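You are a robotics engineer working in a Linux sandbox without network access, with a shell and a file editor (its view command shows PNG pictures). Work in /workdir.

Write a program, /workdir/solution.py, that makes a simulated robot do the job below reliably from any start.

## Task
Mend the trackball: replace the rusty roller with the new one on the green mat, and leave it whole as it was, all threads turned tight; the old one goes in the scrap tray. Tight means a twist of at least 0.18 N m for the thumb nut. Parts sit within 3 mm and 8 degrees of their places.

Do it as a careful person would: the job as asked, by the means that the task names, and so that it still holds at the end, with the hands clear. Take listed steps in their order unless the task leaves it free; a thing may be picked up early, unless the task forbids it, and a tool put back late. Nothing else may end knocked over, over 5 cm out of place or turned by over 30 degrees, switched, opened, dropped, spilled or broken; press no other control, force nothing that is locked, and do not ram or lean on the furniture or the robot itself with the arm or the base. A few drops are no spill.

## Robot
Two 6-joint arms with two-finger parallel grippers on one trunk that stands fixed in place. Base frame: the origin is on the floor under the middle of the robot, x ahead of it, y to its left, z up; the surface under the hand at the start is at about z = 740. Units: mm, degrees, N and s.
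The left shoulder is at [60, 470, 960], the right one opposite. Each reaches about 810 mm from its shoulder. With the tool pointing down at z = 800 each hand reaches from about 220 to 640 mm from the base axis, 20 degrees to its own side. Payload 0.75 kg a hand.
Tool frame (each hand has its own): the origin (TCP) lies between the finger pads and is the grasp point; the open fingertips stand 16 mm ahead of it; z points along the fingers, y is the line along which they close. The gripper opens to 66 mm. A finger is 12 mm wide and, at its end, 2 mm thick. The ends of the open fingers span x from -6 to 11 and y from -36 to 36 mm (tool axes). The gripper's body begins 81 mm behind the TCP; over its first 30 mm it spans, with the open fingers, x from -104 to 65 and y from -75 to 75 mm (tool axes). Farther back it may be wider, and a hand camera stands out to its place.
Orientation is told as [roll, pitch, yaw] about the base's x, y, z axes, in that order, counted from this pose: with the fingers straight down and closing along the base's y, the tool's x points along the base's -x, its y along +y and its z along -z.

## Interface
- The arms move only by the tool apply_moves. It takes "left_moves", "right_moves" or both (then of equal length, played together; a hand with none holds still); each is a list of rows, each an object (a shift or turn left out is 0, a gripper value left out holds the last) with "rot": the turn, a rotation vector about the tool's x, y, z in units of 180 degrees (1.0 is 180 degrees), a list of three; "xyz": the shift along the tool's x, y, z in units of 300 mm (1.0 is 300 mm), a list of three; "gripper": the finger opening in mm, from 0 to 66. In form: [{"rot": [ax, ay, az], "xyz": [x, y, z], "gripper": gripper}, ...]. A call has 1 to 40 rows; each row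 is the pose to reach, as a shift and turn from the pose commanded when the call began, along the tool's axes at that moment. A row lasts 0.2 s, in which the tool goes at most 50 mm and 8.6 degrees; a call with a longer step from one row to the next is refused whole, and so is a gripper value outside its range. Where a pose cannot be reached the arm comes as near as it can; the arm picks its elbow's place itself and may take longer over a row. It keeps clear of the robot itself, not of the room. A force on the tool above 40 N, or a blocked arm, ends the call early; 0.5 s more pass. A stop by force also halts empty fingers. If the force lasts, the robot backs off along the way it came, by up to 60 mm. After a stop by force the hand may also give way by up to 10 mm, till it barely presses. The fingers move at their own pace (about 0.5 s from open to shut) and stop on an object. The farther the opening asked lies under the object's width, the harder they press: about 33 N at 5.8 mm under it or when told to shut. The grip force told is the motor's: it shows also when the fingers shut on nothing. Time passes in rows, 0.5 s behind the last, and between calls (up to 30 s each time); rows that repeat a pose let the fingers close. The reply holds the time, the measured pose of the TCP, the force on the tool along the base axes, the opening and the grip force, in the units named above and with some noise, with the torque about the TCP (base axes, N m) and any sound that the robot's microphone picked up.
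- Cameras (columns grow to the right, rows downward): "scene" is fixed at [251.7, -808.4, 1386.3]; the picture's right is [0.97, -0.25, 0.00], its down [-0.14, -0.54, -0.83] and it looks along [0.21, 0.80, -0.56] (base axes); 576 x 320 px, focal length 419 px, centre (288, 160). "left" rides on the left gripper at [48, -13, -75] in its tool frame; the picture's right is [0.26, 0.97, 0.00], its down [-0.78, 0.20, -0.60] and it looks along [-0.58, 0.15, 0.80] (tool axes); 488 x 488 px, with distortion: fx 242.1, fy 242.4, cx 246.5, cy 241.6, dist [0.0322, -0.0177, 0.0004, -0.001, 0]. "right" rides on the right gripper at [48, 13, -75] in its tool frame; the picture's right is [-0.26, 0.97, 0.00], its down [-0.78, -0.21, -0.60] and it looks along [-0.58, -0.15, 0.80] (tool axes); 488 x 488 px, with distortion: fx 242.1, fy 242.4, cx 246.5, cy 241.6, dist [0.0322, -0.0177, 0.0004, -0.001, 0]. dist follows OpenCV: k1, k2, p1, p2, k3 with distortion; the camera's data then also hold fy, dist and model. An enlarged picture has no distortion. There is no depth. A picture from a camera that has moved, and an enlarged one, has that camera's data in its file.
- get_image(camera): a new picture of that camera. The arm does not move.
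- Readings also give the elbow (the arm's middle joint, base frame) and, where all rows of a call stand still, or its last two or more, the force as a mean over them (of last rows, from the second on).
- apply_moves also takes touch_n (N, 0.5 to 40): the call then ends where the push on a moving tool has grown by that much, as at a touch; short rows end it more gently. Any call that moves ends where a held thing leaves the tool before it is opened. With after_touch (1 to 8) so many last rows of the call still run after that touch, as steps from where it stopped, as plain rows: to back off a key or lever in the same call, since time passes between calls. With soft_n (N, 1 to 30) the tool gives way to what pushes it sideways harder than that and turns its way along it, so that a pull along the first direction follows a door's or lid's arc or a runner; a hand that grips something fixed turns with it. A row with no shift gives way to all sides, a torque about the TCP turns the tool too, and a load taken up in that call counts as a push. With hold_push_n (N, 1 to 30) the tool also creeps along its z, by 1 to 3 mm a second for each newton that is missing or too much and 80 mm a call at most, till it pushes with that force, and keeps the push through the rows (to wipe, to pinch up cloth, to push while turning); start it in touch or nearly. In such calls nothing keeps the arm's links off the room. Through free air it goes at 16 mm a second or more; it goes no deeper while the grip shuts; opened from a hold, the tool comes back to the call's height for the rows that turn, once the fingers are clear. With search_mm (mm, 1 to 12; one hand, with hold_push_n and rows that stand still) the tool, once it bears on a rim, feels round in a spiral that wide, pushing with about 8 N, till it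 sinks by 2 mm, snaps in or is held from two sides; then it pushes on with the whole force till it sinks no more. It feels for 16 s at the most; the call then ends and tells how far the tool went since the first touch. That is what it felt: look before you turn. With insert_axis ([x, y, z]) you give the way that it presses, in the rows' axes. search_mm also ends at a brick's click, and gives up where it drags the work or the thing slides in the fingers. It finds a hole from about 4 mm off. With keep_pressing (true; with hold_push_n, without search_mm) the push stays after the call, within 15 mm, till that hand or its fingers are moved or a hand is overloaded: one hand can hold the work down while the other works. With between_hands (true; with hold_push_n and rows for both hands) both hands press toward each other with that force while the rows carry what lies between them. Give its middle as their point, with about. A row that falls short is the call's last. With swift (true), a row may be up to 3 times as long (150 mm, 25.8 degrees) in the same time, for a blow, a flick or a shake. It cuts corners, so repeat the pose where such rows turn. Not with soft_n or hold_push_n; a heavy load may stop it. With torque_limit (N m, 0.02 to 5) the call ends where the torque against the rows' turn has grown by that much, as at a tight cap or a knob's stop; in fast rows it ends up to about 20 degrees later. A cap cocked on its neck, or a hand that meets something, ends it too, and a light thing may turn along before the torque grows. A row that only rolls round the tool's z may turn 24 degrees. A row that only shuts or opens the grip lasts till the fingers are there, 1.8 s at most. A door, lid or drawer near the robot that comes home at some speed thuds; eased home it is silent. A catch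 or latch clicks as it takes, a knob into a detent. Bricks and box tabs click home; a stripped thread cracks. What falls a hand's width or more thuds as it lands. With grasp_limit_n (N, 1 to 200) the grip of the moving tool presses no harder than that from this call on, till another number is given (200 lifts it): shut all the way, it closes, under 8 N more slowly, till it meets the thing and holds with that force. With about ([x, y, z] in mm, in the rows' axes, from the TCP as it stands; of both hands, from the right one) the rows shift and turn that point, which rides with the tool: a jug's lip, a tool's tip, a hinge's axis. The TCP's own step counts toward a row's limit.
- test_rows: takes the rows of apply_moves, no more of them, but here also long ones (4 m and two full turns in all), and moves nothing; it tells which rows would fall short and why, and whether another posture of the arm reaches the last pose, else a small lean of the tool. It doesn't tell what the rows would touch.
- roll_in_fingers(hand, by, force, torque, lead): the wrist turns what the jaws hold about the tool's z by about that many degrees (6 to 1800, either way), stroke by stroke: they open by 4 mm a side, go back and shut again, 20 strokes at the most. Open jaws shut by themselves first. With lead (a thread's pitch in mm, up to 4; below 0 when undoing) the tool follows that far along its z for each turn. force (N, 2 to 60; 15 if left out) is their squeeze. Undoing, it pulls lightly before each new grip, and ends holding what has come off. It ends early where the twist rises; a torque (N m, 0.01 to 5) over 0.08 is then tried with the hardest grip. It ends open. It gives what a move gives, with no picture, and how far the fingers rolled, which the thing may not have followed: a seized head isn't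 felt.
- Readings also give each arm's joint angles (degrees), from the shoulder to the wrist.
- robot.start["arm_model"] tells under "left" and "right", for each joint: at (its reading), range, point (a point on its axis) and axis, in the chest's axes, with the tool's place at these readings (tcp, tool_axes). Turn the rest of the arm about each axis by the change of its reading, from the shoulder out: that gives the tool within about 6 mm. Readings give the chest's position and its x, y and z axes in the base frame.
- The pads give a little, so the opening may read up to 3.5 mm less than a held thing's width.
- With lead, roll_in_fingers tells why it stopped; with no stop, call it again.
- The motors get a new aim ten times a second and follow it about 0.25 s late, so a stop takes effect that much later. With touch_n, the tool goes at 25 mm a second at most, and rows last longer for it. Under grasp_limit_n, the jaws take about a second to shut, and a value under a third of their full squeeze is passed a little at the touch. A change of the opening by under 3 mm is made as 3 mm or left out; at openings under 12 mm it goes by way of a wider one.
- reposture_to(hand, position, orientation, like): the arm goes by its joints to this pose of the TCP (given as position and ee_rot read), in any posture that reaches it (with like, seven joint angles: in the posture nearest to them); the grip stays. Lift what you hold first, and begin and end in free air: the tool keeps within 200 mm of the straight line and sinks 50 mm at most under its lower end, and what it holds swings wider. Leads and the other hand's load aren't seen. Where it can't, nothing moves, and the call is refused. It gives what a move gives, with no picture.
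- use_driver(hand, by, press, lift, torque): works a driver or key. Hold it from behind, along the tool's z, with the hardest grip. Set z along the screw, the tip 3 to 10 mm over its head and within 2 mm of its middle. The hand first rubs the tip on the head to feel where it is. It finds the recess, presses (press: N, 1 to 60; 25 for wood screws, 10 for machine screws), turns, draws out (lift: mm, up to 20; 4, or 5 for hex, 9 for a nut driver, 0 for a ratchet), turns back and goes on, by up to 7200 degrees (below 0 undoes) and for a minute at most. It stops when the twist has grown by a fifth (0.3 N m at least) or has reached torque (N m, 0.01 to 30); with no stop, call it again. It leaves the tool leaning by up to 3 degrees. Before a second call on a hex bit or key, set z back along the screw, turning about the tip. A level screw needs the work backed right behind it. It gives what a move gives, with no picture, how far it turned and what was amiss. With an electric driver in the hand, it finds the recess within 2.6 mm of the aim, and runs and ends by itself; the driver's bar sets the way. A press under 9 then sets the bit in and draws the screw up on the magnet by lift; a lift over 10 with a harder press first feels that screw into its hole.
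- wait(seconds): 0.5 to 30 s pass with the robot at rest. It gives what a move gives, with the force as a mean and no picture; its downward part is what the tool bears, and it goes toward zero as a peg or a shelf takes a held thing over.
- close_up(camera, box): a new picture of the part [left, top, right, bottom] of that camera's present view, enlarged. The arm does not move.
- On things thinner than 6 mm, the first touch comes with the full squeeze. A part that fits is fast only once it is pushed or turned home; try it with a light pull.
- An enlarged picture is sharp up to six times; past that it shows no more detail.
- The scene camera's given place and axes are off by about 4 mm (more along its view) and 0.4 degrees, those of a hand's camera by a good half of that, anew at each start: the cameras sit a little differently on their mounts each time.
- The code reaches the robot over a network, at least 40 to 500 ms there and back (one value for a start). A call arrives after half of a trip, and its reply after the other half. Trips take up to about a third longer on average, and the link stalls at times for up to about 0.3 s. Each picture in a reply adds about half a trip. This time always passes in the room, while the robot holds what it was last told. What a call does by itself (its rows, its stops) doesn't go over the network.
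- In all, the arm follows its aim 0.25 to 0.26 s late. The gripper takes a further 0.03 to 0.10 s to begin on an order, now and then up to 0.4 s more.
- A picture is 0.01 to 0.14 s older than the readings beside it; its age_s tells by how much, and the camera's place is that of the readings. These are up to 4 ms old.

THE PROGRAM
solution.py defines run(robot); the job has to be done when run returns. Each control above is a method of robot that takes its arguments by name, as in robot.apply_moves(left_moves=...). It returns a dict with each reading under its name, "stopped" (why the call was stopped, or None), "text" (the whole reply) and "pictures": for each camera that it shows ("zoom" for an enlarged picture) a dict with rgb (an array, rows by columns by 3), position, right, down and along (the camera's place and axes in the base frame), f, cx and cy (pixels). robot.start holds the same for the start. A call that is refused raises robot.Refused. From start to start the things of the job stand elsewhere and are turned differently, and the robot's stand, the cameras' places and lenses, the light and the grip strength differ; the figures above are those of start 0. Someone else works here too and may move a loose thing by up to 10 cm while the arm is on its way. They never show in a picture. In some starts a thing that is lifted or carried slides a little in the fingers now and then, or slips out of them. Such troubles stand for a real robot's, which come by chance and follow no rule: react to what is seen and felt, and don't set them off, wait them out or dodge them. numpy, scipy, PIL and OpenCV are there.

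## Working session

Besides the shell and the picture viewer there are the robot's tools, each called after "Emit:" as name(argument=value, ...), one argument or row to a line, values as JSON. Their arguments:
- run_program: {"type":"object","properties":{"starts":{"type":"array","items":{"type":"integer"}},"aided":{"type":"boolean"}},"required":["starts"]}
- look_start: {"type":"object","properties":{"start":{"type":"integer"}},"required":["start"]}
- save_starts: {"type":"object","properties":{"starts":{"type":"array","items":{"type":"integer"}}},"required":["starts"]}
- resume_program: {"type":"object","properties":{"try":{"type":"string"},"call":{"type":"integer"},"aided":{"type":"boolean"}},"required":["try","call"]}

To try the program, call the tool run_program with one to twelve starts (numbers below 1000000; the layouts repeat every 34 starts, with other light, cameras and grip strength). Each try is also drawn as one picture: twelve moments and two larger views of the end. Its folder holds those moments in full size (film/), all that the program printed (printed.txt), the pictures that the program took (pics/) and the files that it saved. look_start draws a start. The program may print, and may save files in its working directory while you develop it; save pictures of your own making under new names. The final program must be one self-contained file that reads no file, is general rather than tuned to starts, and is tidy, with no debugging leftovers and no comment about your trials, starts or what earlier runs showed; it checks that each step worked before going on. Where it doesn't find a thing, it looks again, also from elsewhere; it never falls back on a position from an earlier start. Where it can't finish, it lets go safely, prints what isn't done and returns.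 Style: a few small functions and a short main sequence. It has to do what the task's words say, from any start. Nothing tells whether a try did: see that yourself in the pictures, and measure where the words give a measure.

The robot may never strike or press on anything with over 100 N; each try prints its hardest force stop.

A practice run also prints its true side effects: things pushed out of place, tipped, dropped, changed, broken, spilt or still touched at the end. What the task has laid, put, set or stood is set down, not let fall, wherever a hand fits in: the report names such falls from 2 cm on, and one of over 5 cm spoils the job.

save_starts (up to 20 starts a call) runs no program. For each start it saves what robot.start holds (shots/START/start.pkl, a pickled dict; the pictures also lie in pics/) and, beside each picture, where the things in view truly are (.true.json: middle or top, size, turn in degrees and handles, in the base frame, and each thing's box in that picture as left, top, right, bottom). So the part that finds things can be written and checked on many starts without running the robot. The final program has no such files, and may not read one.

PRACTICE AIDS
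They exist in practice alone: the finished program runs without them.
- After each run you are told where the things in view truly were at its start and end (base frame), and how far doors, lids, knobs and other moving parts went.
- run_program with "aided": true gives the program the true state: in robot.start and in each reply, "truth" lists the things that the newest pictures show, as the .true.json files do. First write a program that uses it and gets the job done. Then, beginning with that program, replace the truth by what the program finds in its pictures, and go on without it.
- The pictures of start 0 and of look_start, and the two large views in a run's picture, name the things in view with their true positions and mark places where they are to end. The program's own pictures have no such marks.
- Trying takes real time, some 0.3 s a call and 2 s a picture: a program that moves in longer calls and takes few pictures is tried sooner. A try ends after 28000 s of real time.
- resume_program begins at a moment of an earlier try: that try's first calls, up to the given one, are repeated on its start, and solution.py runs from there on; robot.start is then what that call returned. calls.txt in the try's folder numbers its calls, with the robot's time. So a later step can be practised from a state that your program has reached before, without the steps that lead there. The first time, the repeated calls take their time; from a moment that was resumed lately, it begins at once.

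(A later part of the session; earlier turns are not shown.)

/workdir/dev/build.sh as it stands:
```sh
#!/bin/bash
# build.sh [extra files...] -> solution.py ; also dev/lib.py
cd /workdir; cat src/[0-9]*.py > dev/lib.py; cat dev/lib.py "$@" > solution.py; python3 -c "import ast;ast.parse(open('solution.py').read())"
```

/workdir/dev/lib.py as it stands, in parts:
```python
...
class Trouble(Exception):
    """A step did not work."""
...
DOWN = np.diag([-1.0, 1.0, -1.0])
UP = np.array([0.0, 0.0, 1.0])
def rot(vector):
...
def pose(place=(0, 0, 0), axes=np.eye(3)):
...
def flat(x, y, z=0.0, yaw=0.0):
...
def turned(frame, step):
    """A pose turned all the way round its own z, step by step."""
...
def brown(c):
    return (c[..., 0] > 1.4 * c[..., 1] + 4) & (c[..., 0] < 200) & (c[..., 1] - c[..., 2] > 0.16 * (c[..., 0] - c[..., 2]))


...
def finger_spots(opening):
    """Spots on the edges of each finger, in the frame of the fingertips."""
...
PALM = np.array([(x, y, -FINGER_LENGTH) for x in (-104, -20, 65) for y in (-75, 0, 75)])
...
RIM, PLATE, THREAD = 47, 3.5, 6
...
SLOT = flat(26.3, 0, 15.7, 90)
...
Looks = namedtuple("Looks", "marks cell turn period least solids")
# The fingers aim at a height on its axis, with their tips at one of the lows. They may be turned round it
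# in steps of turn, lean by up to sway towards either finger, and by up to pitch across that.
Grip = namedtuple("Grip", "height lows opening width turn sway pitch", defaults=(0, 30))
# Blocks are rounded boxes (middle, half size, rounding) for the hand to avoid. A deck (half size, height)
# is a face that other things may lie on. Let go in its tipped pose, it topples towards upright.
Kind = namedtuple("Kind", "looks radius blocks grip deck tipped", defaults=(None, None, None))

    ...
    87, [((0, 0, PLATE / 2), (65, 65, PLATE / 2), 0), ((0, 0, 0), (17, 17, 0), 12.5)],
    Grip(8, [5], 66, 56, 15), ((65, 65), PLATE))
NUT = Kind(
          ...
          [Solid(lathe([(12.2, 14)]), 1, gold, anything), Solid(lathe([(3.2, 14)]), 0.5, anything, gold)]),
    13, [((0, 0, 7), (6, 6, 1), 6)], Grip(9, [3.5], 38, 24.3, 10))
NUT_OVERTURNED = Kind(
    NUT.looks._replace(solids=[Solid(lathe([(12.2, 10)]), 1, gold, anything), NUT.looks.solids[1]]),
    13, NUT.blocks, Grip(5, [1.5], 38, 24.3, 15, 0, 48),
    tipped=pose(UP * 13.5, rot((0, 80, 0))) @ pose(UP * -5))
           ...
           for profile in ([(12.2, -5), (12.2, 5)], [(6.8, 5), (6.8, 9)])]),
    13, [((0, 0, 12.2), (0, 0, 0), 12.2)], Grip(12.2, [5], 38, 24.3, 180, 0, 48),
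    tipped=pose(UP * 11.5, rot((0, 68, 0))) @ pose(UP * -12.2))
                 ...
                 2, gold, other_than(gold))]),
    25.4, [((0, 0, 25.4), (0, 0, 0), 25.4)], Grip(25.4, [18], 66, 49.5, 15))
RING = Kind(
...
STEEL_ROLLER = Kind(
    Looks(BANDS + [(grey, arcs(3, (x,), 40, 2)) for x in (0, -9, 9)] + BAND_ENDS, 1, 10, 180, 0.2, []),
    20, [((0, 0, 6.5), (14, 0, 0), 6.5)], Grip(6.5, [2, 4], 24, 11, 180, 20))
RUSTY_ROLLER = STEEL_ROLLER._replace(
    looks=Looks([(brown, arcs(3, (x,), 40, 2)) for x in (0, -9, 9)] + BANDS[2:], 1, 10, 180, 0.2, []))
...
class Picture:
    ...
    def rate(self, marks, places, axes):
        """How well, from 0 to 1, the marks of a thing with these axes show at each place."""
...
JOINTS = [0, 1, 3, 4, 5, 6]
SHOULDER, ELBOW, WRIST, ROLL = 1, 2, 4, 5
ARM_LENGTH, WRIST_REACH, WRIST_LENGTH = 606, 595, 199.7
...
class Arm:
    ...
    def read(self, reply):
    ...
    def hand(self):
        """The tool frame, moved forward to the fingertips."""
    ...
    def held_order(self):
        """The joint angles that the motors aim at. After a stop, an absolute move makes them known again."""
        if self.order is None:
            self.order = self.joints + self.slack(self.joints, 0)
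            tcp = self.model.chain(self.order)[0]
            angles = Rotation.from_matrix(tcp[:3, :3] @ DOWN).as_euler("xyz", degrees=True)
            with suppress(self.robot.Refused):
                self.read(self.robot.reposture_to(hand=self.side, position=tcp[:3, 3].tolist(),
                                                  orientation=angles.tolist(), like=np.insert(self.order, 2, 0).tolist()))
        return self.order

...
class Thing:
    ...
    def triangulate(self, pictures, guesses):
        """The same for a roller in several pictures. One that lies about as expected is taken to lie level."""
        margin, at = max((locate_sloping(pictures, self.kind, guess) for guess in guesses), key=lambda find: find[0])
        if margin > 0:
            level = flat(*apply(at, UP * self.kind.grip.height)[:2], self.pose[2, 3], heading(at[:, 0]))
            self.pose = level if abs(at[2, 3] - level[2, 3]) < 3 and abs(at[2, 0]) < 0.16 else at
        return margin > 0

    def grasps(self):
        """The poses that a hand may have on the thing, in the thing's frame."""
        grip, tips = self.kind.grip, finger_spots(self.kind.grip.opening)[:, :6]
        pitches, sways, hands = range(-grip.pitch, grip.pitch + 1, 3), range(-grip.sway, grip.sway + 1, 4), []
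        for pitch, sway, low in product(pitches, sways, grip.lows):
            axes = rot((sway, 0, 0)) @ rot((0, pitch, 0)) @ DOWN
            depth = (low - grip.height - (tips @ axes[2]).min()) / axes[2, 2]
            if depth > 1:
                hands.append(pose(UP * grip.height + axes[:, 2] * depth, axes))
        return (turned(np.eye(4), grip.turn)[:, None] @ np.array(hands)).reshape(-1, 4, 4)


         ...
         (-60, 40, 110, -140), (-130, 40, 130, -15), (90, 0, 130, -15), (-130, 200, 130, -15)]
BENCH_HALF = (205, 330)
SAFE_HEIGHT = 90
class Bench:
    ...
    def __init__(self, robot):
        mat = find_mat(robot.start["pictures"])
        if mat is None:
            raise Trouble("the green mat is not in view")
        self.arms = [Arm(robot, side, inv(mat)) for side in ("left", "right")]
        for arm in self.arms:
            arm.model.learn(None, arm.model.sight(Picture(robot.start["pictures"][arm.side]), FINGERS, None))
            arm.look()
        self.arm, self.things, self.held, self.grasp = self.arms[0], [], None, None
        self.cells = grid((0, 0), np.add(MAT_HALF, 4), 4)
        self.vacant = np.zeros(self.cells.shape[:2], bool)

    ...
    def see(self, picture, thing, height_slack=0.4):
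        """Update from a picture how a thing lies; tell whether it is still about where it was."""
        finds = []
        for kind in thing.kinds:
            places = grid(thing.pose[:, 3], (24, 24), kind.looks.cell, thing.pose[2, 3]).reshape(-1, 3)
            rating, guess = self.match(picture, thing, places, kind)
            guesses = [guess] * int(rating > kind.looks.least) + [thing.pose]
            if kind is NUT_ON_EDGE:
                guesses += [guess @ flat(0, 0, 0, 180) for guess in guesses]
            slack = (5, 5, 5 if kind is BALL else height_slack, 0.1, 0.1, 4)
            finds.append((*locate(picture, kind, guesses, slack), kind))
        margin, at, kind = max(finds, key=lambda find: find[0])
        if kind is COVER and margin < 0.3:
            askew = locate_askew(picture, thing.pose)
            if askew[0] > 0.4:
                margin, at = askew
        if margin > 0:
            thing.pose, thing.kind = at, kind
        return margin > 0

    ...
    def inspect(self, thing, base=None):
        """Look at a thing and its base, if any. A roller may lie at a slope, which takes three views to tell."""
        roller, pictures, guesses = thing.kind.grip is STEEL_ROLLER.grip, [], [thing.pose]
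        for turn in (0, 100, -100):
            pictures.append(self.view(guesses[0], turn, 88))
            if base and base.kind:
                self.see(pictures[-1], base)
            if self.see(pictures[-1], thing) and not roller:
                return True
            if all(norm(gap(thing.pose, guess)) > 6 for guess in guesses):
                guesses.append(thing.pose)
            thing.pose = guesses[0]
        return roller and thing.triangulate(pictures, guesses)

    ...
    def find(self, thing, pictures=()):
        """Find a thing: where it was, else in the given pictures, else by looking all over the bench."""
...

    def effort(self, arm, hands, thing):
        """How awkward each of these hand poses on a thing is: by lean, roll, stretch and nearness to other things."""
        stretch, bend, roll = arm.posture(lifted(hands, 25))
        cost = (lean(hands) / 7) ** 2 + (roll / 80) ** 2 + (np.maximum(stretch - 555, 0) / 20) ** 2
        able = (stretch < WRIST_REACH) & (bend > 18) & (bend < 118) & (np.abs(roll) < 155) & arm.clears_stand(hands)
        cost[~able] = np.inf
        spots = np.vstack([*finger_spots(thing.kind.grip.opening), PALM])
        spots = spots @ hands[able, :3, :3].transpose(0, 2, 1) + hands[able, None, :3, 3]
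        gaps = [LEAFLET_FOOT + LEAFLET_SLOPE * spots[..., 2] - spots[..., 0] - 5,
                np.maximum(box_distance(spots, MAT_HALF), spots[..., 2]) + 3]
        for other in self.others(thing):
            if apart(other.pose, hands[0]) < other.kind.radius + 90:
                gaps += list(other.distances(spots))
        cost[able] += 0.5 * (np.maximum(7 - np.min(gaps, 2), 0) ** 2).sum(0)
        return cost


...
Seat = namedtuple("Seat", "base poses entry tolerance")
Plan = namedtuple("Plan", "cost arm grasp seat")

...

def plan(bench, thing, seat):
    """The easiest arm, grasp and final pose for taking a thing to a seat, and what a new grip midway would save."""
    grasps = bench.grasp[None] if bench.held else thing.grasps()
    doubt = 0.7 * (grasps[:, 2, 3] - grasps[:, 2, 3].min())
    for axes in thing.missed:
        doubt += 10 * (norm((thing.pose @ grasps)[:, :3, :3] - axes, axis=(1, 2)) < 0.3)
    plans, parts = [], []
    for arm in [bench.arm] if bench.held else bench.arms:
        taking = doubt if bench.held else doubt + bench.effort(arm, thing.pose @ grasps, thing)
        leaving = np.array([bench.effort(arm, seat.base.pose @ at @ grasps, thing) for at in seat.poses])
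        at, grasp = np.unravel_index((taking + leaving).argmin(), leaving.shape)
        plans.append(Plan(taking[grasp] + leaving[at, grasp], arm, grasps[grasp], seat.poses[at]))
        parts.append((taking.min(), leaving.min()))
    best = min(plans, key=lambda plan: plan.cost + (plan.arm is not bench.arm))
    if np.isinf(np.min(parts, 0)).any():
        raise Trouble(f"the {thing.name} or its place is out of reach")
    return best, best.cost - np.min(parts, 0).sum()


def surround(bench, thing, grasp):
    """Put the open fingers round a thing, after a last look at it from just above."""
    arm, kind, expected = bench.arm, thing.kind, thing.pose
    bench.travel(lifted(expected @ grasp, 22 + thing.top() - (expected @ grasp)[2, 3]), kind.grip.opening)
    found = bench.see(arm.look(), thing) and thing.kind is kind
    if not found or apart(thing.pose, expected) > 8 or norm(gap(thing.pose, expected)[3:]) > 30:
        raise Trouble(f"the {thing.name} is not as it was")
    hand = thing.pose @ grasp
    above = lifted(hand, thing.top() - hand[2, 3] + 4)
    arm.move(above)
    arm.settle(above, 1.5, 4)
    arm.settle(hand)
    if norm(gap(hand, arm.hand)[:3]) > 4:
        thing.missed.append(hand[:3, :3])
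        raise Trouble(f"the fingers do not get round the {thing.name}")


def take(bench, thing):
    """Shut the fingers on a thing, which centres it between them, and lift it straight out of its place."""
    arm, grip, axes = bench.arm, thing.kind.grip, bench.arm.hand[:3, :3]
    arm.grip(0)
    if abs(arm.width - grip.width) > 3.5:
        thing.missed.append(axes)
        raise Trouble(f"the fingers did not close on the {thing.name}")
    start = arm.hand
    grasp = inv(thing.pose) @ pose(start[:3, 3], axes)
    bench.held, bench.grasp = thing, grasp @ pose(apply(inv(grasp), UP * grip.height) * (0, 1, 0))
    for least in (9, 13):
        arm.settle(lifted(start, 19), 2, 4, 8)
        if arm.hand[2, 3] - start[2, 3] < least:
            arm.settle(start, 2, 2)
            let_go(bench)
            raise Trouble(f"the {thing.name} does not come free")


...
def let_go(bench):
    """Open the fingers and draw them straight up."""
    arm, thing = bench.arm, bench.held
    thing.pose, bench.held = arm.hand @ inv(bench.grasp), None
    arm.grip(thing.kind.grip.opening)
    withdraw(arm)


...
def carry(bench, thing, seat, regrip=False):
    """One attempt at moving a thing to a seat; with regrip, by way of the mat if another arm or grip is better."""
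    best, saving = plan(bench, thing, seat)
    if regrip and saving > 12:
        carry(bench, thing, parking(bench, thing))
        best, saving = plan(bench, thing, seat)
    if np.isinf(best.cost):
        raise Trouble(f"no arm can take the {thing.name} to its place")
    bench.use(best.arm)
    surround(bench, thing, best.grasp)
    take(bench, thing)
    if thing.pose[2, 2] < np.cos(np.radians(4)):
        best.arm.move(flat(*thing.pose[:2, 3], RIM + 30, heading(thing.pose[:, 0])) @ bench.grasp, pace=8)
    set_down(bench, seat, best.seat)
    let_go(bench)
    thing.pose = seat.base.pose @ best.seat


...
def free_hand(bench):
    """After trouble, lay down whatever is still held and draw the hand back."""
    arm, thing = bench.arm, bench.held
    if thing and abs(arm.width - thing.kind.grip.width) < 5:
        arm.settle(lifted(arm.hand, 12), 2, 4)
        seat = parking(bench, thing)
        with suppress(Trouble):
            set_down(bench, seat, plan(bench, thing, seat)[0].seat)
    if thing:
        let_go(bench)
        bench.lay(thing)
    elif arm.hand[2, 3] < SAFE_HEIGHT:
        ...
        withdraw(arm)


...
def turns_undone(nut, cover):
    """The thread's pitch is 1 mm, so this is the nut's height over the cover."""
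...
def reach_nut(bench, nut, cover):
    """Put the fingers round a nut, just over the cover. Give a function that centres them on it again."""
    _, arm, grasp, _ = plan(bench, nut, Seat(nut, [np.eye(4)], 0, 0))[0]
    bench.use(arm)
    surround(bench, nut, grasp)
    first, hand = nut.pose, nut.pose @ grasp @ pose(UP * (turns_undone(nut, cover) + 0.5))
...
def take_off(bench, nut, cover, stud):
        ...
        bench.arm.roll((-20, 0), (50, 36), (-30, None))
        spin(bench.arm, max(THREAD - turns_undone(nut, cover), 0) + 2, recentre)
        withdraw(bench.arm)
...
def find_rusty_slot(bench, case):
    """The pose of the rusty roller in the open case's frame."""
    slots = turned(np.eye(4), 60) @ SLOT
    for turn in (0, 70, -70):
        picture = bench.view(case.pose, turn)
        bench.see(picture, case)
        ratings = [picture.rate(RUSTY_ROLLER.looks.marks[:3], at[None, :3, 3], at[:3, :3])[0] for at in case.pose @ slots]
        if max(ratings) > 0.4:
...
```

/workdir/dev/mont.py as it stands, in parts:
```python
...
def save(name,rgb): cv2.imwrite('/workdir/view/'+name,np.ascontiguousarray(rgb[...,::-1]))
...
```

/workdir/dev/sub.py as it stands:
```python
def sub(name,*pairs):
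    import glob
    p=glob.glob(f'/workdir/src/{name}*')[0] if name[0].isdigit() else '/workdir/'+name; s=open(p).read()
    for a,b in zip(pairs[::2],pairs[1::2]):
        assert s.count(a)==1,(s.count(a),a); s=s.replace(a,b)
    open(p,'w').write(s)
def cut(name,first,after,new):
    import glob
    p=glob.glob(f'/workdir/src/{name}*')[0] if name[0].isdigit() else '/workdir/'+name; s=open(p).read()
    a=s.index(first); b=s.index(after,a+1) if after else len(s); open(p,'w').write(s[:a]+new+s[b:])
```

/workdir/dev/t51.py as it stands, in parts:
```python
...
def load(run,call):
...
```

View /workdir/view/a.png

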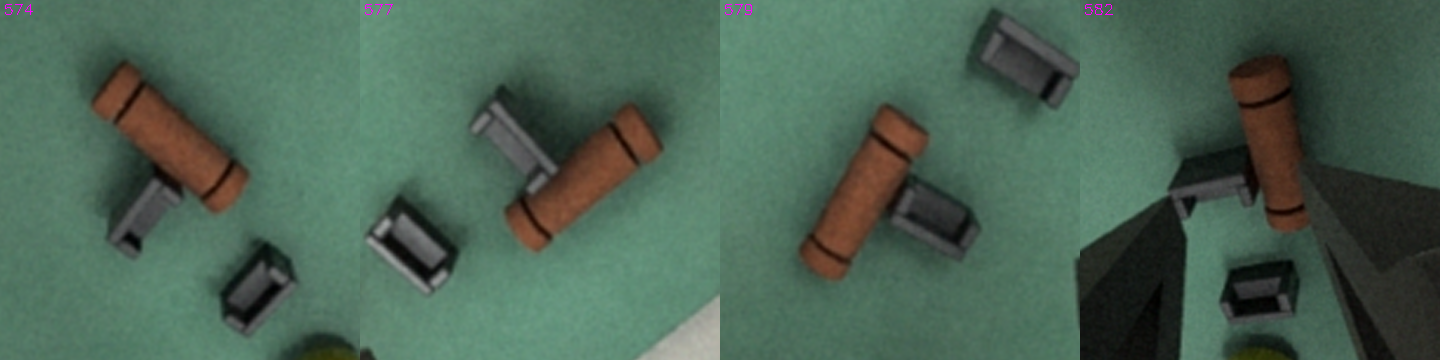

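```bash
cd /workdir; rm -rf src_v3; cp -r src src_v3; PYTHONPATH=dev python3 - <<'E'
from sub import *
sub('25','''# The fingers aim at a height on its axis, with their tips at one of the lows. They may be turned round it
# in steps of turn, lean by up to sway towards either finger, and by up to pitch across that.
Grip = namedtuple("Grip", "height lows opening width turn sway pitch", defaults=(0, 30))
# Blocks are rounded boxes (middle, half size, rounding) for the hand to avoid. A deck (half size, height)
# is a face that other things may lie on. Let go in its tipped pose, it topples towards upright.
Kind = namedtuple("Kind", "looks radius blocks grip deck tipped", defaults=(None, None, None))''',
'''# The fingers aim at a height on its axis, with their tips at one of the lows. They may be turned round it
# by any of the yaws, lean by up to sway towards either finger, and by up to pitch across that.
Grip = namedtuple("Grip", "height lows opening width yaws sway pitch", defaults=(range(0, 360, 15), 0, 30))
# Blocks are rounded boxes (middle, half size, rounding) for the hand to avoid. The first grip is the usual one.
# A deck (half size, height) is a face that other things may lie on. Let go when tipped, it topples towards upright.
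Kind = namedtuple("Kind", "looks radius blocks grips deck tipped", defaults=(None, None, None))''',
'Grip(8, [5], 66, 56, 15)','[Grip(8, [5], 66, 56)]',
'Grip(9, [3.5], 38, 24.3, 10)','[Grip(9, [3.5], 38, 24.3, range(0, 360, 10))]',
'Grip(5, [1.5], 38, 24.3, 15, 0, 48)','[Grip(5, [1.5], 38, 24.3, pitch=48)]',
'Grip(12.2, [5], 38, 24.3, 180, 0, 48)','[Grip(12.2, [5], 38, 24.3, (0, 180), pitch=48)]',
'Grip(25.4, [18], 66, 49.5, 15)','[Grip(25.4, [18], 66, 49.5)]',
' Grip(6.5, [2, 4], 24, 11, 180, 20)','\n    [Grip(6.5, [2, 4], 24, 11, (0, 180), sway=20), Grip(6.5, [2], 50, 37, (90, 270))]')
cut('50','    def grasps(self):',None,'\n')
sub('50','self.kind.grip.height','self.kind.grips[0].height')
sub('60','thing.kind.grip is STEEL_ROLLER.grip','thing.kind.grips is STEEL_ROLLER.grips',
'self.arm, self.things, self.held, self.grasp = self.arms[0], [], None, None','self.arm, self.things = self.arms[0], []\n        self.held = self.grip = self.grasp = None',
'def effort(self, arm, hands, thing):','def effort(self, arm, hands, thing, grip):',
'[*finger_spots(thing.kind.grip.opening), PALM]','[*finger_spots(grip.opening), *finger_spots(grip.width)[:, :6], PALM]',
'BENCH_HALF = (205, 330)','BENCH_HALF = (205, 420)',
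'''            guesses = [guess] * int(rating > kind.looks.least) + [thing.pose]
''','''            if rating <= kind.looks.least and len(thing.kinds) > 1:
                continue
            guesses = [guess] * int(rating > kind.looks.least) + [thing.pose]
''',
'margin, at, kind = max(finds, key=lambda find: find[0])','margin, at, kind = max(finds, key=lambda find: find[0], default=(0, None, None))')
cut('70','def plan(','def surround(','''def list_grasps(grip):
    """The poses that a hand may have on a thing, in the thing's frame."""
    pitches, sways = range(-grip.pitch, grip.pitch + 1, 3), range(-grip.sway, grip.sway + 1, 4)
    tips, hands = finger_spots(grip.opening)[:, :6], []
    for pitch, sway, low in product(pitches, sways, grip.lows):
        axes = rot((sway, 0, 0)) @ rot((0, pitch, 0)) @ DOWN
        depth = (low - grip.height - (tips @ axes[2]).min()) / axes[2, 2]
        if depth > 1:
            hands.append(pose(UP * grip.height + axes[:, 2] * depth, axes))
    return np.vstack([flat(0, 0, 0, yaw) @ hands for yaw in grip.yaws])


def plan(bench, thing, seat):
    """The easiest arm, grasp and final pose for taking a thing to a seat, and what a new grip midway would save."""
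    plans, parts = [], []
    for arm, grip in [(bench.arm, bench.grip)] if bench.held else product(bench.arms, thing.kind.grips):
        grasps = bench.grasp[None] if bench.held else list_grasps(grip)
        taking = 0.7 * (grasps[:, 2, 3] - grasps[:, 2, 3].min()) + 15 * thing.kind.grips.index(grip)
        for axes in thing.missed:
            taking += 10 * (norm((thing.pose @ grasps)[:, :3, :3] - axes, axis=(1, 2)) < 0.3)
        if not bench.held:
            taking += bench.effort(arm, thing.pose @ grasps, thing, grip)
        leaving = np.array([bench.effort(arm, seat.base.pose @ at @ grasps, thing, grip) for at in seat.poses])
        at, grasp = np.unravel_index((taking + leaving).argmin(), leaving.shape)
        plans.append(Plan(taking[grasp] + leaving[at, grasp], arm, grip, grasps[grasp], seat.poses[at]))
        parts.append((taking.min(), leaving.min()))
    best = min(plans, key=lambda plan: plan.cost + (plan.arm is not bench.arm))
    if np.isinf(np.min(parts, 0)).any():
        raise Trouble(f"the {thing.name} or its place is out of reach")
    return best, best.cost - np.min(parts, 0).sum()


''')
sub('70','"cost arm grasp seat"','"cost arm grip grasp seat"',
'def surround(bench, thing, grasp):','def surround(bench, thing, grip, grasp):',
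'[2, 3]), kind.grip.opening)','[2, 3]), grip.opening)',
'def take(bench, thing):','def take(bench, thing, grip):',
'arm, grip, axes = bench.arm, thing.kind.grip, bench.arm.hand[:3, :3]','arm, axes = bench.arm, bench.arm.hand[:3, :3]',
'''    bench.held, bench.grasp = thing, grasp @ pose(''','''    bench.held, bench.grip = thing, grip
    bench.grasp = grasp @ pose(''',
'arm.grip(thing.kind.grip.opening)','arm.grip(bench.grip.opening)',
'''    surround(bench, thing, best.grasp)
    take(bench, thing)''','''    surround(bench, thing, best.grip, best.grasp)
    take(bench, thing, best.grip)''',
'arm.width - thing.kind.grip.width) < 5','arm.width - bench.grip.width) < 5')
sub('80','_, arm, grasp, _ = plan','_, arm, grip, grasp, _ = plan','surround(bench, nut, grasp)','surround(bench, nut, grip, grasp)',
'max(THREAD - turns_undone(nut, cover), 0) + 2','np.clip(THREAD + 1.3 - turns_undone(nut, cover), 1, THREAD + 0.5)')
sub('40','SHOULDER, ELBOW, WRIST, ROLL = 1, 2, 4, 5','SHOULDER, WRIST, ROLL = 1, 4, 5',
'''                self.read(self.robot.reposture_to(hand=self.side, position=tcp[:3, 3].tolist(),
                                                  orientation=angles.tolist(), like=np.insert(self.order, 2, 0).tolist()))''',
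'''                self.read(self.robot.reposture_to(hand=self.side, like=np.insert(self.order, 2, 0).tolist(),
                                                  position=tcp[:3, 3].tolist(), orientation=angles.tolist()))''')
sub('20','''    return (c[..., 0] > 1.4 * c[..., 1] + 4) & (c[..., 0] < 200) & (c[..., 1] - c[..., 2] > 0.16 * (c[..., 0] - c[..., 2]))''',
'''    r, g, b = np.moveaxis(c, -1, 0)
    return (r > 1.4 * g + 4) & (r < 200) & (g - b > 0.16 * (r - b))''')
sub('90','''    slots = turned(np.eye(4), 60) @ SLOT
''','''    slots, marks = turned(np.eye(4), 60) @ SLOT, RUSTY_ROLLER.looks.marks[:3]
''','picture.rate(RUSTY_ROLLER.looks.marks[:3], at','picture.rate(marks, at')
E
tail -c 300 src/50*; dev/build.sh dev/devtools.py; python3 dev/lint.py dev/lib.py; cd dev; python3 - <<'E'
from t51 import *
import time
b=load('033_start27',579); r=b.things[9]; tray=b.things[6]
t=time.time(); p,s=plan(b,r,Seat(tray, turned(flat(0, 0, 5), 30), 0, 30)); print(p.cost,p.arm.side,p.grip,p.grasp.round(2),s,time.time()-t)
E
```

```text
ss in guesses), key=lambda find: find[0])
        if margin > 0:
            level = flat(*apply(at, UP * self.kind.grips[0].height)[:2], self.pose[2, 3], heading(at[:, 0]))
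            self.pose = level if abs(at[2, 3] - level[2, 3]) < 3 and abs(at[2, 0]) < 0.16 else at
        return margin > 0


undefined set()
unused {'__init__', '_', 'run'}
attrs? set()
lines 1393 long []
22.436711870561545 right Grip(height=6.5, lows=[2], opening=50, width=37, yaws=(90, 270), sway=0, pitch=30) [[ 0.    1.   -0.   -0.  ]
 [ 0.99 -0.   -0.1  -0.38]
 [-0.1   0.   -0.99  2.86]
 [ 0.    0.    0.    1.  ]] 1.2572833752431265 0.674074649810791
```

```bash
cd /workdir; grep -n -B7 -A1 TROUBLE runs/033_start4/notes.txt | cut -c1-190; grep -n -B6 'TROUBLE 3' runs/033_start27/notes.txt | cut -c1-190
```

```text
149-  see 532 new roller  NOT FOUND true [-192.  -106.     0.5] 111.0 98
150-  see 535 new roller  NOT FOUND true [-192.  -106.     0.5] 111.0 98
151-  tri 535 new roller -0.40 z-8.9 s0; -> [-127.1  -80.5    0.    -0.     0.   -58.5] true [-192.  -106.     0.5] 111.0 98
152-  see 541 new roller  [-191.9 -106.3   -6.5  -68.5] true [-192.  -106.     0.5] 111.0 98
153-  see 545 new roller  [-192.5 -106.2   -6.5  -66.5] true [-192.  -106.     0.5] 111.0 98
154-  see 549 new roller  [-189.9 -105.5   -6.5  -66.5] true [-192.  -106.     0.5] 111.0 98
155-  tri 549 new roller 0.05 z-7.8 s-1; -> [-191.5 -105.9   -6.5   -0.     0.   -70. ] true [-192.  -106.     0.5] 111.0 98
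156:TROUBLE 549 the new roller or its place is out of reach
157-free_hand 549 l
158-bring 554 new roller l
159-  see 556 case  [40.  -3.3  0.4 -4.7] true [40.  -3.  30.5] -95.0 0
160-  see 560 new roller  [-192.3 -106.    -6.5  -66. ] true [-192.  -106.     0.5] 111.0 98
161-  see 564 new roller  [-192.3 -105.9   -6.5  -68. ] true [-192.  -106.     0.5] 111.0 98
162-  see 568 new roller  [-188.  -104.8   -6.5  -68. ] true [-192.  -106.     0.5] 111.0 98
163-  tri 568 new roller 0.02 z-9.3 s-4; -> [-191.4 -106.2   -6.5   -0.     0.   -70. ] true [-192.  -106.     0.5] 111.0 98
164:TROUBLE 568 the new roller or its place is out of reach
165-free_hand 568 l
--
184-  see 662 case  [39.9 -3.3  0.4 -4.7] true [40.  -3.  30.5] -95.0 0
185-  see 662 new roller  [  31.9   19.1   16.  -160.7] true [31.  20.  26.5] 22.0 123
186-  see 664 case  [39.9 -3.6  0.4 -4.7] true [40.  -3.  30.5] -95.0 0
187-  see 664 new roller  [  31.4   20.    16.  -152.7] true [31.  20.  26.5] 22.0 123
188-  see 666 case  [40.1 -3.6  0.3 -4.7] true [40.  -3.  30.5] -95.0 0
189-  see 666 new roller  [  27.6   18.    16.  -144.7] true [31.  20.  26.5] 22.0 123
190-  tri 666 new roller 0.23 z17.9 s-12; 0.18 z16.3 s-15; 0.18 z15.3 s-12; -> [  32.9   20.9   17.9    5.1  -11.4 -155.7] true [31.  20.  26.5] 22.0 123
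191:TROUBLE 666 the new roller is not in its place
192-free_hand 666 l
--
234-set_down 767 l
235-   jump 771 [-0.6  0.7 -1.1]
236-  hold 771 None [  1.   -1.   19.1  -4.4  -4.4 -45.2] at [39.8 -1.2 38.3] true [40.  -2.  56.5] -87.0 4
237-  see 771 case  [39.7 -3.1 -0.2 -4.7] true [40.  -3.  30.5] -95.0 0
238-  hold 773 None [  1.   -1.   19.1  -4.4  -4.4 -45.2] at [38.1 -1.4 24.1] true [39.  -2.  41.5] -86.0 4
239-  see 773 case  [39.8 -3.   0.3 -4.7] true [40.  -3.  30.5] -95.0 0
240-  settle 773 +20 (1.2000000000000002,) [ 0.6 -0.7  7.  -0.9 -0.9  0. ]
241:TROUBLE 793 the ball does not go down into its place
242-free_hand 793 l
--
254-  width 49.4 grasp [  1.1  -1.1  19.6  -4.3  -4.3 -45.7]
255-set_down 858 l
256-  hold 862 None [  1.1  -1.1  19.6  -4.3  -4.3 -45.7] at [37.5 -3.3 37.6] true [38.  -4.  57.5] -85.0 5
257-  see 862 case  [40.7 -3.7  0.3 -4.7] true [41.  -4.  30.5] -95.0 0
258-  hold 864 None [  1.1  -1.1  19.6  -4.3  -4.3 -45.7] at [37.1 -2.9 24.5] true [38.  -4.  44.5] -86.0 5
259-  see 864 case  [40.5 -3.5  0.3 -4.7] true [41.  -4.  30.5] -95.0 0
260-  settle 864 +20 (1.2000000000000002,) [ 1.  -1.   4.4 -0.8 -0.7 -0. ]
261:TROUBLE 884 the ball does not go down into its place
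262-free_hand 884 l
82-surround 276 thumb nut l
83-  see 278 thumb nut  [ 79.8 -48.3  56.3   1.8] true [ 79.  -48.   63.5] 46.0 0
84-take 285 thumb nut l
85-  width 23.8 grasp [  0.5  -0.6   4.1  -8.9  -7.4 -50.5]
86-set_down 297 l
87-  settle 300 +20 (2,) [ 0.5 -1.   8.7 -0.9 -0.5 -0. ]
88:TROUBLE 320 the thumb nut does not go down into its place
89-free_hand 320 l
90-  -> left cost 4.0 save 0.0 [  0.5  -0.6   4.1  -8.9  -7.4 -50.5]
91-set_down 326 l
92-  settle 328 +20 (2,) [ 0.5 -0.4  8.5 -0.7 -0.4  0.1]
93:TROUBLE 348 the thumb nut does not go down into its place
```

```bash
cd /workdir; cat dev/path.py; python3 dev/path.py 033_start27 297 322 j| cut -c1-170; python3 dev/path.py 033_start4 772 794 j | cut -c1-170; grep -h -B2 'not go down' runs/033_start{19,31,33}/notes.txt | cut -c1-170
```

```text
import sys,pickle,glob; sys.path.insert(0,'/workdir/dev')
from lib import *
np.set_printoptions(precision=1,suppress=True,linewidth=200)
def eul(T): return np.r_[T[:3,3],Rotation.from_matrix(T[:3,:3]@DOWN).as_euler('zyx',degrees=True)[::-1]]
P=pickle.load(open(min(glob.glob(f'/workdir/runs/{sys.argv[1]}*/path.pkl'),key=len),'rb'))
f=lambda v:' '.join('%.1f'%x for x in v)
for n,side,h,j,w,tw,F in P:
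    if int(sys.argv[2])<=n<=int(sys.argv[3]): print(n,side[0],f(eul(h)),'|',f(j) if len(sys.argv)>4 else '','w',w,'tw %.2f'%tw,'F',f(F))
297 l 79.8 -48.0 76.0 -8.5 -7.5 -48.6 | 46.0 57.2 40.5 -3.1 72.6 -4.6 w 23.8 tw 0.02 F 17.0 -18.0 -0.9
298 l -58.3 -112.9 74.2 -8.4 -7.1 -50.3 | 61.1 47.9 59.0 -6.0 64.0 9.8 w 23.8 tw -0.05 F 4.8 -6.8 -2.9
299 l -58.3 -113.8 38.6 -8.7 -7.2 -50.5 | 61.0 50.7 60.8 -6.0 59.1 9.8 w 23.8 tw -0.05 F -2.3 3.8 1.1
300 l -57.8 -113.6 14.8 -8.7 -7.4 -50.2 | 61.0 53.0 61.3 -6.3 56.3 10.3 w 23.8 tw 0.04 F -6.7 13.0 1.7
301 l -57.9 -114.1 13.2 -8.8 -7.5 -50.4 | 61.1 53.1 61.3 -6.4 56.0 10.2 w 23.8 tw 0.00 F 0.2 1.0 2.0
302 l -57.1 -115.3 13.0 -9.1 -7.7 -50.7 | 61.1 53.2 61.4 -6.4 55.5 10.0 w 23.8 tw -0.02 F 5.8 -10.2 4.4
303 l -57.0 -115.7 12.9 -9.3 -7.8 -50.6 | 61.1 53.1 61.5 -6.4 55.2 10.1 w 23.8 tw -0.04 F 0.6 0.9 5.9
304 l -57.0 -116.0 12.7 -9.4 -7.7 -50.5 | 61.1 53.2 61.4 -6.2 55.2 10.1 w 23.8 tw -0.03 F 4.1 -6.5 7.8
305 l -56.9 -116.1 12.7 -9.5 -7.7 -50.5 | 61.0 53.1 61.5 -6.2 55.1 10.1 w 23.8 tw -0.06 F 6.7 -10.2 7.1
306 l -57.0 -116.0 12.8 -9.6 -7.7 -50.4 | 61.1 53.0 61.7 -6.2 54.9 10.2 w 23.8 tw -0.06 F 7.5 -9.5 7.9
307 l -57.3 -115.9 12.9 -9.5 -7.6 -50.6 | 61.1 53.1 61.6 -6.1 55.1 10.0 w 23.8 tw -0.09 F -5.5 13.9 5.4
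308 l -57.4 -115.9 12.9 -9.4 -7.6 -50.6 | 61.1 53.1 61.5 -6.1 55.2 10.0 w 23.8 tw 0.00 F -3.9 9.9 7.2
309 l -57.4 -115.9 12.7 -9.5 -7.8 -50.6 | 61.1 53.0 61.9 -6.3 54.8 10.1 w 23.8 tw 0.01 F 6.8 -7.3 9.7
310 l -57.4 -115.8 12.7 -9.6 -7.8 -50.4 | 61.1 52.9 62.0 -6.3 54.6 10.3 w 23.8 tw 0.01 F 3.7 -4.2 8.6
311 l -57.4 -115.9 13.0 -9.7 -7.9 -50.6 | 61.1 52.8 62.2 -6.3 54.4 10.2 w 23.8 tw 0.08 F 10.1 -13.8 10.3
312 l -57.5 -116.0 13.1 -9.7 -7.9 -50.7 | 61.1 52.8 62.2 -6.3 54.4 10.1 w 23.8 tw 0.03 F -2.7 9.6 7.5
313 l -57.9 -115.4 12.9 -9.5 -7.8 -50.4 | 61.1 52.8 62.2 -6.3 54.7 10.3 w 23.8 tw 0.01 F 1.0 0.3 16.4
314 l -57.9 -115.4 12.7 -9.7 -7.6 -50.7 | 61.0 52.8 62.2 -6.0 54.6 9.8 w 23.8 tw -0.01 F 7.5 -9.9 12.2
315 l -57.9 -115.5 12.7 -9.7 -7.6 -50.4 | 61.0 52.8 62.2 -6.0 54.6 10.1 w 23.8 tw 0.01 F 4.3 -2.3 12.4
316 l -58.0 -115.4 12.7 -9.7 -7.7 -50.5 | 61.1 52.7 62.4 -6.1 54.4 10.2 w 23.8 tw 0.04 F 6.6 -8.3 12.1
317 l -58.0 -115.5 12.7 -9.8 -7.7 -50.6 | 61.1 52.7 62.5 -6.1 54.3 10.1 w 23.8 tw 0.08 F 9.9 -12.5 11.0
318 l -58.0 -115.6 12.8 -9.9 -7.8 -50.7 | 61.1 52.6 62.6 -6.1 54.1 10.0 w 23.8 tw 0.01 F 9.2 -12.2 11.3
319 l -58.0 -115.7 12.7 -9.8 -8.1 -50.6 | 61.2 52.6 62.7 -6.5 54.0 10.5 w 23.8 tw -0.05 F 3.6 -3.0 10.5
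320 l -58.0 -115.7 12.7 -9.9 -7.9 -50.6 | 61.1 52.6 62.7 -6.3 54.0 10.2 w 23.8 tw -0.00 F 3.6 -1.8 9.3
321 l -60.8 -114.7 12.7 -9.5 -7.6 -50.6 | 61.3 52.5 62.8 -6.2 54.5 10.3 w 23.8 tw -0.02 F 9.3 -15.8 1.0
322 l -61.2 -114.7 12.9 -9.5 -7.5 -50.7 | 61.3 52.4 62.9 -6.1 54.5 10.1 w 23.8 tw -0.05 F 9.1 -13.4 -3.1
772 l 39.3 -2.8 43.0 -3.4 -5.1 -34.8 | 49.7 55.8 49.0 -3.8 69.2 18.7 w 49.4 tw 0.01 F -11.9 13.2 -0.9
774 l 40.0 -4.5 42.2 -3.8 -5.4 -34.8 | 49.7 55.9 49.0 -3.8 68.7 18.7 w 49.4 tw 0.01 F 11.9 -15.0 -1.0
775 l 41.0 -4.2 40.4 -3.9 -5.5 -35.1 | 49.7 55.9 49.3 -3.8 68.1 18.4 w 49.4 tw -0.01 F 9.9 -10.2 3.3
776 l 41.6 -4.4 42.8 -3.8 -5.6 -35.1 | 49.6 55.9 48.8 -3.9 68.6 18.4 w 49.4 tw 0.01 F -9.2 9.5 1.0
777 l 41.7 -5.6 41.7 -4.2 -5.7 -34.9 | 49.7 56.0 49.0 -3.7 68.1 18.6 w 49.4 tw 0.03 F -0.8 0.1 1.9
778 l 41.7 -5.6 41.4 -4.1 -5.7 -34.9 | 49.7 56.0 49.0 -3.8 68.1 18.6 w 49.4 tw 0.03 F -0.1 -1.4 4.7
779 l 41.4 -5.1 40.4 -4.1 -5.7 -34.9 | 49.7 56.0 49.2 -3.8 67.9 18.6 w 49.4 tw 0.03 F 3.2 -4.0 4.5
780 l 41.1 -4.4 40.1 -4.0 -5.5 -34.9 | 49.6 56.0 49.3 -3.8 68.0 18.6 w 49.4 tw 0.06 F -1.1 -1.3 6.1
781 l 41.3 -4.4 40.1 -4.0 -5.6 -34.9 | 49.6 56.0 49.3 -3.8 68.0 18.6 w 49.4 tw 0.03 F -10.0 9.0 5.3
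782 l 41.4 -4.4 39.7 -4.2 -5.7 -34.9 | 49.6 55.8 49.8 -3.7 67.5 18.5 w 49.4 tw 0.03 F 12.1 -15.8 9.5
783 l 41.4 -4.4 39.6 -4.2 -5.7 -35.0 | 49.6 55.7 50.0 -3.7 67.3 18.5 w 49.4 tw 0.04 F -0.9 -1.9 8.1
784 l 41.4 -4.4 39.6 -4.2 -5.7 -34.9 | 49.6 55.7 49.9 -3.7 67.3 18.5 w 49.4 tw -0.03 F -3.6 2.9 6.6
785 l 41.3 -4.3 39.9 -4.2 -5.7 -35.0 | 49.6 55.7 50.0 -3.7 67.3 18.5 w 49.4 tw 0.01 F -17.7 18.1 5.5
786 l 41.4 -4.5 39.8 -4.2 -5.7 -34.9 | 49.6 55.8 49.7 -3.7 67.5 18.5 w 49.4 tw -0.07 F -6.1 3.8 7.8
787 l 41.6 -4.7 39.4 -4.3 -5.8 -34.9 | 49.6 55.8 49.8 -3.7 67.3 18.6 w 49.4 tw 0.09 F -5.4 4.2 11.1
788 l 41.5 -4.6 39.4 -4.3 -5.9 -34.9 | 49.6 55.7 50.1 -3.8 67.1 18.6 w 49.4 tw -0.02 F 6.3 -9.6 12.1
789 l 41.5 -4.6 39.4 -4.4 -6.0 -34.9 | 49.6 55.4 50.6 -3.8 66.6 18.7 w 49.4 tw 0.03 F -5.4 4.2 8.5
790 l 41.5 -4.6 39.4 -4.6 -6.1 -35.0 | 49.6 55.3 50.9 -3.8 66.3 18.6 w 49.4 tw 0.06 F 8.4 -13.6 10.1
791 l 41.4 -4.5 39.9 -4.5 -6.1 -34.9 | 49.6 55.3 50.8 -3.8 66.5 18.6 w 49.4 tw -0.04 F -14.3 15.5 4.3
792 l 41.4 -4.4 40.2 -4.4 -5.9 -34.9 | 49.6 55.4 50.4 -3.8 66.9 18.6 w 49.4 tw -0.01 F -4.0 2.5 6.4
793 l 41.5 -4.4 40.2 -4.5 -6.0 -34.9 | 49.6 55.3 50.6 -3.8 66.6 18.6 w 49.4 tw 0.02 F 3.6 -6.4 10.0
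794 l 42.8 -3.8 42.7 -4.6 -6.2 -35.0 | 49.5 55.0 50.7 -3.9 66.6 18.5 w 49.4 tw 0.07 F -6.6 5.7 -3.4
set_down 369 l
  settle 373 +20 (1.6,) [ 1.3 -0.7  4.7 -0.6 -1.  -0. ]
TROUBLE 393 the ball does not go down into its place
--
  settle 858 +20 (0.4, 1.5) [ 0.1  0.1 -4.   1.4  1.3 -0.1]
  settle 878 +20 (0.8,) [ 2.8 -2.6 40.8  0.5  0.5 -0. ]
TROUBLE 898 the thumb nut does not go down into its place
--
  hold 577 None [  0.5  -0.2   4.9  -0.1  -0.5 -30.3] at [29.1 -1.5 72.3] true [29.  -1.  78.5] -89.0 0
  settle 580 +20 (0.8,) [ 0.9 -1.  16.7 -0.8 -1.2 -0.1]
TROUBLE 600 the cover does not go down into its place
```

```bash
cd /workdir; grep -B12 -A12 'TROUBLE' runs/033_start31/notes.txt | cut -c1-170;  python3 dev/path.py 033_start31 855 900 | awk 'NR%2' | cut -c1-170; grep -B8 -A3 'TROUBLE 600' runs/033_start33/notes.txt | cut -c1-170; python3 dev/path.py 033_start33 574 586
```

```text
  -> left cost 7.0 save 2.3 [  0.3  -0.4   4.4  -4.6  -3.9 -50.2]
surround 832 thumb nut l
  see 836 thumb nut NUT [-104.3 -113.2   -0.3  -17.1] true [-105.  -113.     7.5] 41.0 0
take 840 thumb nut l
  width 24.0 grasp [  1.   -1.2   6.2  -4.5  -3.7 -50.1]
set_down 853 l
  hold 856 None [ -0.5   0.1   4.9  -3.8  -3.5 -50. ] at [ 81.3 -47.2  81.2] true [ 80.  -46.   88.5] 59.0 0
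  see 856 cover  [31.4  2.2 47.2  1.1] true [31.   2.  52.5] -89.0 0
  hold 858 None [ -0.2  -0.2   4.4  -3.8  -3.9 -49.9] at [ 80.4 -44.9  73.3] true [ 80.  -44.   80.5] 59.0 1
  see 858 cover  [30.9  2.2 47.2  1.2] true [31.   2.  52.5] -89.0 0
  settle 858 +20 (0.4, 1.5) [ 0.1  0.1 -4.   1.4  1.3 -0.1]
  settle 878 +20 (0.8,) [ 2.8 -2.6 40.8  0.5  0.5 -0. ]
TROUBLE 898 the thumb nut does not go down into its place
free_hand 898 l
  settle 898 +20 (2, 4) [ -2.    2.6 -52.3  -0.4  -0.4   0. ]
  -> left cost 0.8 save 0.0 [ -0.2  -0.2   4.4  -3.8  -3.9 -49.9]
set_down 918 l
screw_on 935 thumb nut cover l
  see 938 cover  [30.7  2.5 47.2  1.2] true [31.   3.  52.5] -89.0 0
  see 940 cover  [30.7  2.4 47.1  1.2] true [31.   3.  52.5] -89.0 0
  meas 940 thumb nut none true [-91.  -98.    7.5] 41.0 0
  see 942 cover  [30.8  2.5 47.3  1.2] true [31.   3.  52.5] -89.0 0
  meas 942 thumb nut none true [-91.  -98.    7.5] 41.0 0
  see 945 cover  [30.6  2.5 47.2  1.2] true [31.   3.  52.5] -89.0 0
  meas 945 thumb nut none true [-91.  -98.    7.5] 41.0 0
855 l 80.5 -47.2 86.6 -4.3 -3.9 -49.0 |  w 24.0 tw -0.02 F -13.9 13.9 0.2
859 l 80.1 -45.8 75.3 -3.4 -3.7 -48.5 |  w 24.0 tw -0.00 F -18.0 18.9 -0.6
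861 l 81.4 -46.8 71.5 -3.5 -3.8 -48.9 |  w 24.0 tw 0.01 F -7.8 8.0 -1.2
863 l 80.9 -46.2 69.1 -3.0 -3.4 -48.5 |  w 24.0 tw -0.02 F -13.6 12.8 -1.7
865 l 80.1 -45.0 68.2 -2.6 -3.1 -48.7 |  w 24.0 tw 0.02 F 13.7 -13.5 -0.2
867 l 78.9 -45.1 65.9 -2.7 -3.0 -48.8 |  w 24.0 tw 0.02 F 15.6 -15.9 -0.3
869 l 81.7 -47.3 76.5 -3.2 -3.6 -48.4 |  w 24.0 tw 0.01 F 5.4 -5.1 3.7
871 l 80.4 -46.0 68.7 -2.7 -3.1 -48.7 |  w 24.0 tw 0.01 F 10.4 -11.0 1.5
873 l 79.5 -44.3 65.2 -2.4 -2.8 -48.7 |  w 24.0 tw 0.00 F 18.9 -20.8 1.2
875 l 80.6 -45.6 72.7 -2.6 -3.0 -48.7 |  w 24.0 tw -0.02 F 7.3 -7.5 0.6
877 l 81.0 -46.4 69.4 -2.6 -3.2 -48.8 |  w 24.0 tw -0.04 F -12.2 12.2 -1.0
879 l 80.0 -45.1 64.8 -2.2 -2.7 -48.4 |  w 24.0 tw 0.01 F 14.4 -16.3 7.1
881 l 81.9 -46.5 60.2 -2.4 -2.9 -48.5 |  w 24.0 tw 0.00 F -17.1 19.9 -4.3
883 l 82.2 -49.0 74.6 -3.1 -3.3 -48.9 |  w 23.7 tw -0.06 F 2.5 -1.1 2.8
885 l 83.7 -50.0 81.7 -3.4 -3.6 -48.5 |  w 23.7 tw -0.00 F 2.7 -3.3 3.4
887 l 84.5 -50.3 104.5 -3.8 -4.3 -48.8 |  w 23.7 tw 0.04 F 1.1 -0.6 2.5
889 l 81.5 -47.4 102.2 -2.9 -3.4 -48.7 |  w 23.7 tw 0.02 F 0.8 0.1 2.8
891 l 78.8 -44.1 80.4 -1.5 -2.0 -48.6 |  w 23.7 tw 0.01 F 0.0 -0.6 -5.4
893 l 84.0 -48.9 98.0 -3.4 -3.8 -48.7 |  w 23.7 tw 0.02 F -15.0 15.5 7.3
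895 l 80.0 -44.9 99.5 -2.4 -2.8 -48.7 |  w 23.7 tw -0.00 F -9.8 9.5 2.2
897 l 81.6 -46.3 92.9 -2.6 -3.1 -48.7 |  w 23.7 tw 0.05 F -10.8 10.9 0.0
899 l 82.9 -47.8 99.3 -3.1 -3.6 -48.7 |  w 23.7 tw 0.02 F -4.7 3.8 -1.9
surround 554 cover l
  see 556 cover  [-30.9 191.1   1.1  15.4] true [-31.  191.    6.5] -75.0 0
take 564 cover l
  width 55.4 grasp [  1.1  -0.6   5.7   0.   -0.3 -30. ]
set_down 572 l
  hold 575 None [  0.5  -0.2   4.9  -0.1  -0.5 -30.3] at [27.9 -0.8 78.1] true [28.  -1.  84.5] -89.0 0
  hold 577 None [  0.5  -0.2   4.9  -0.1  -0.5 -30.3] at [29.1 -1.5 72.3] true [29.  -1.  78.5] -89.0 0
  settle 580 +20 (0.8,) [ 0.9 -1.  16.7 -0.8 -1.2 -0.1]
TROUBLE 600 the cover does not go down into its place
free_hand 600 l
  -> left cost 0.0 save 0.0 [  0.5  -0.2   4.9  -0.1  -0.5 -30.3]
set_down 604 l
574 l 28.5 -1.1 83.5 0.2 -0.2 -29.0 |  w 55.4 tw 0.03 F -9.4 6.7 0.3
576 l 29.6 -1.6 77.5 0.0 -0.5 -29.0 |  w 55.4 tw 0.02 F -9.5 5.2 -0.1
578 l 30.6 -2.0 73.6 -0.1 -0.5 -29.5 |  w 55.4 tw -0.06 F -5.0 3.6 -2.8
579 l 32.6 -2.4 71.6 -0.1 -0.9 -29.3 |  w 55.1 tw -0.02 F -7.1 4.9 -2.4
580 l 32.0 -2.2 70.0 -0.1 -0.6 -29.3 |  w 55.1 tw 0.02 F 5.4 -3.7 -0.9
581 l 32.9 -2.8 69.7 -0.3 -0.8 -29.3 |  w 55.1 tw -0.00 F -9.8 6.6 -1.5
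582 l 33.8 -3.5 69.0 -0.5 -1.2 -29.1 |  w 55.1 tw -0.03 F 15.1 -8.8 7.2
583 l 33.8 -3.5 69.0 -0.5 -1.2 -29.1 |  w 55.1 tw -0.03 F -8.5 5.9 1.9
584 l 33.8 -3.5 69.1 -0.4 -1.2 -29.1 |  w 55.1 tw -0.05 F 8.5 -4.5 5.2
585 l 33.5 -3.2 69.0 -0.5 -1.2 -29.1 |  w 55.1 tw 0.01 F 11.2 -7.4 8.2
586 l 33.2 -3.1 68.8 -0.5 -1.2 -29.1 |  w 55.1 tw 0.10 F 10.7 -6.7 9.3
```

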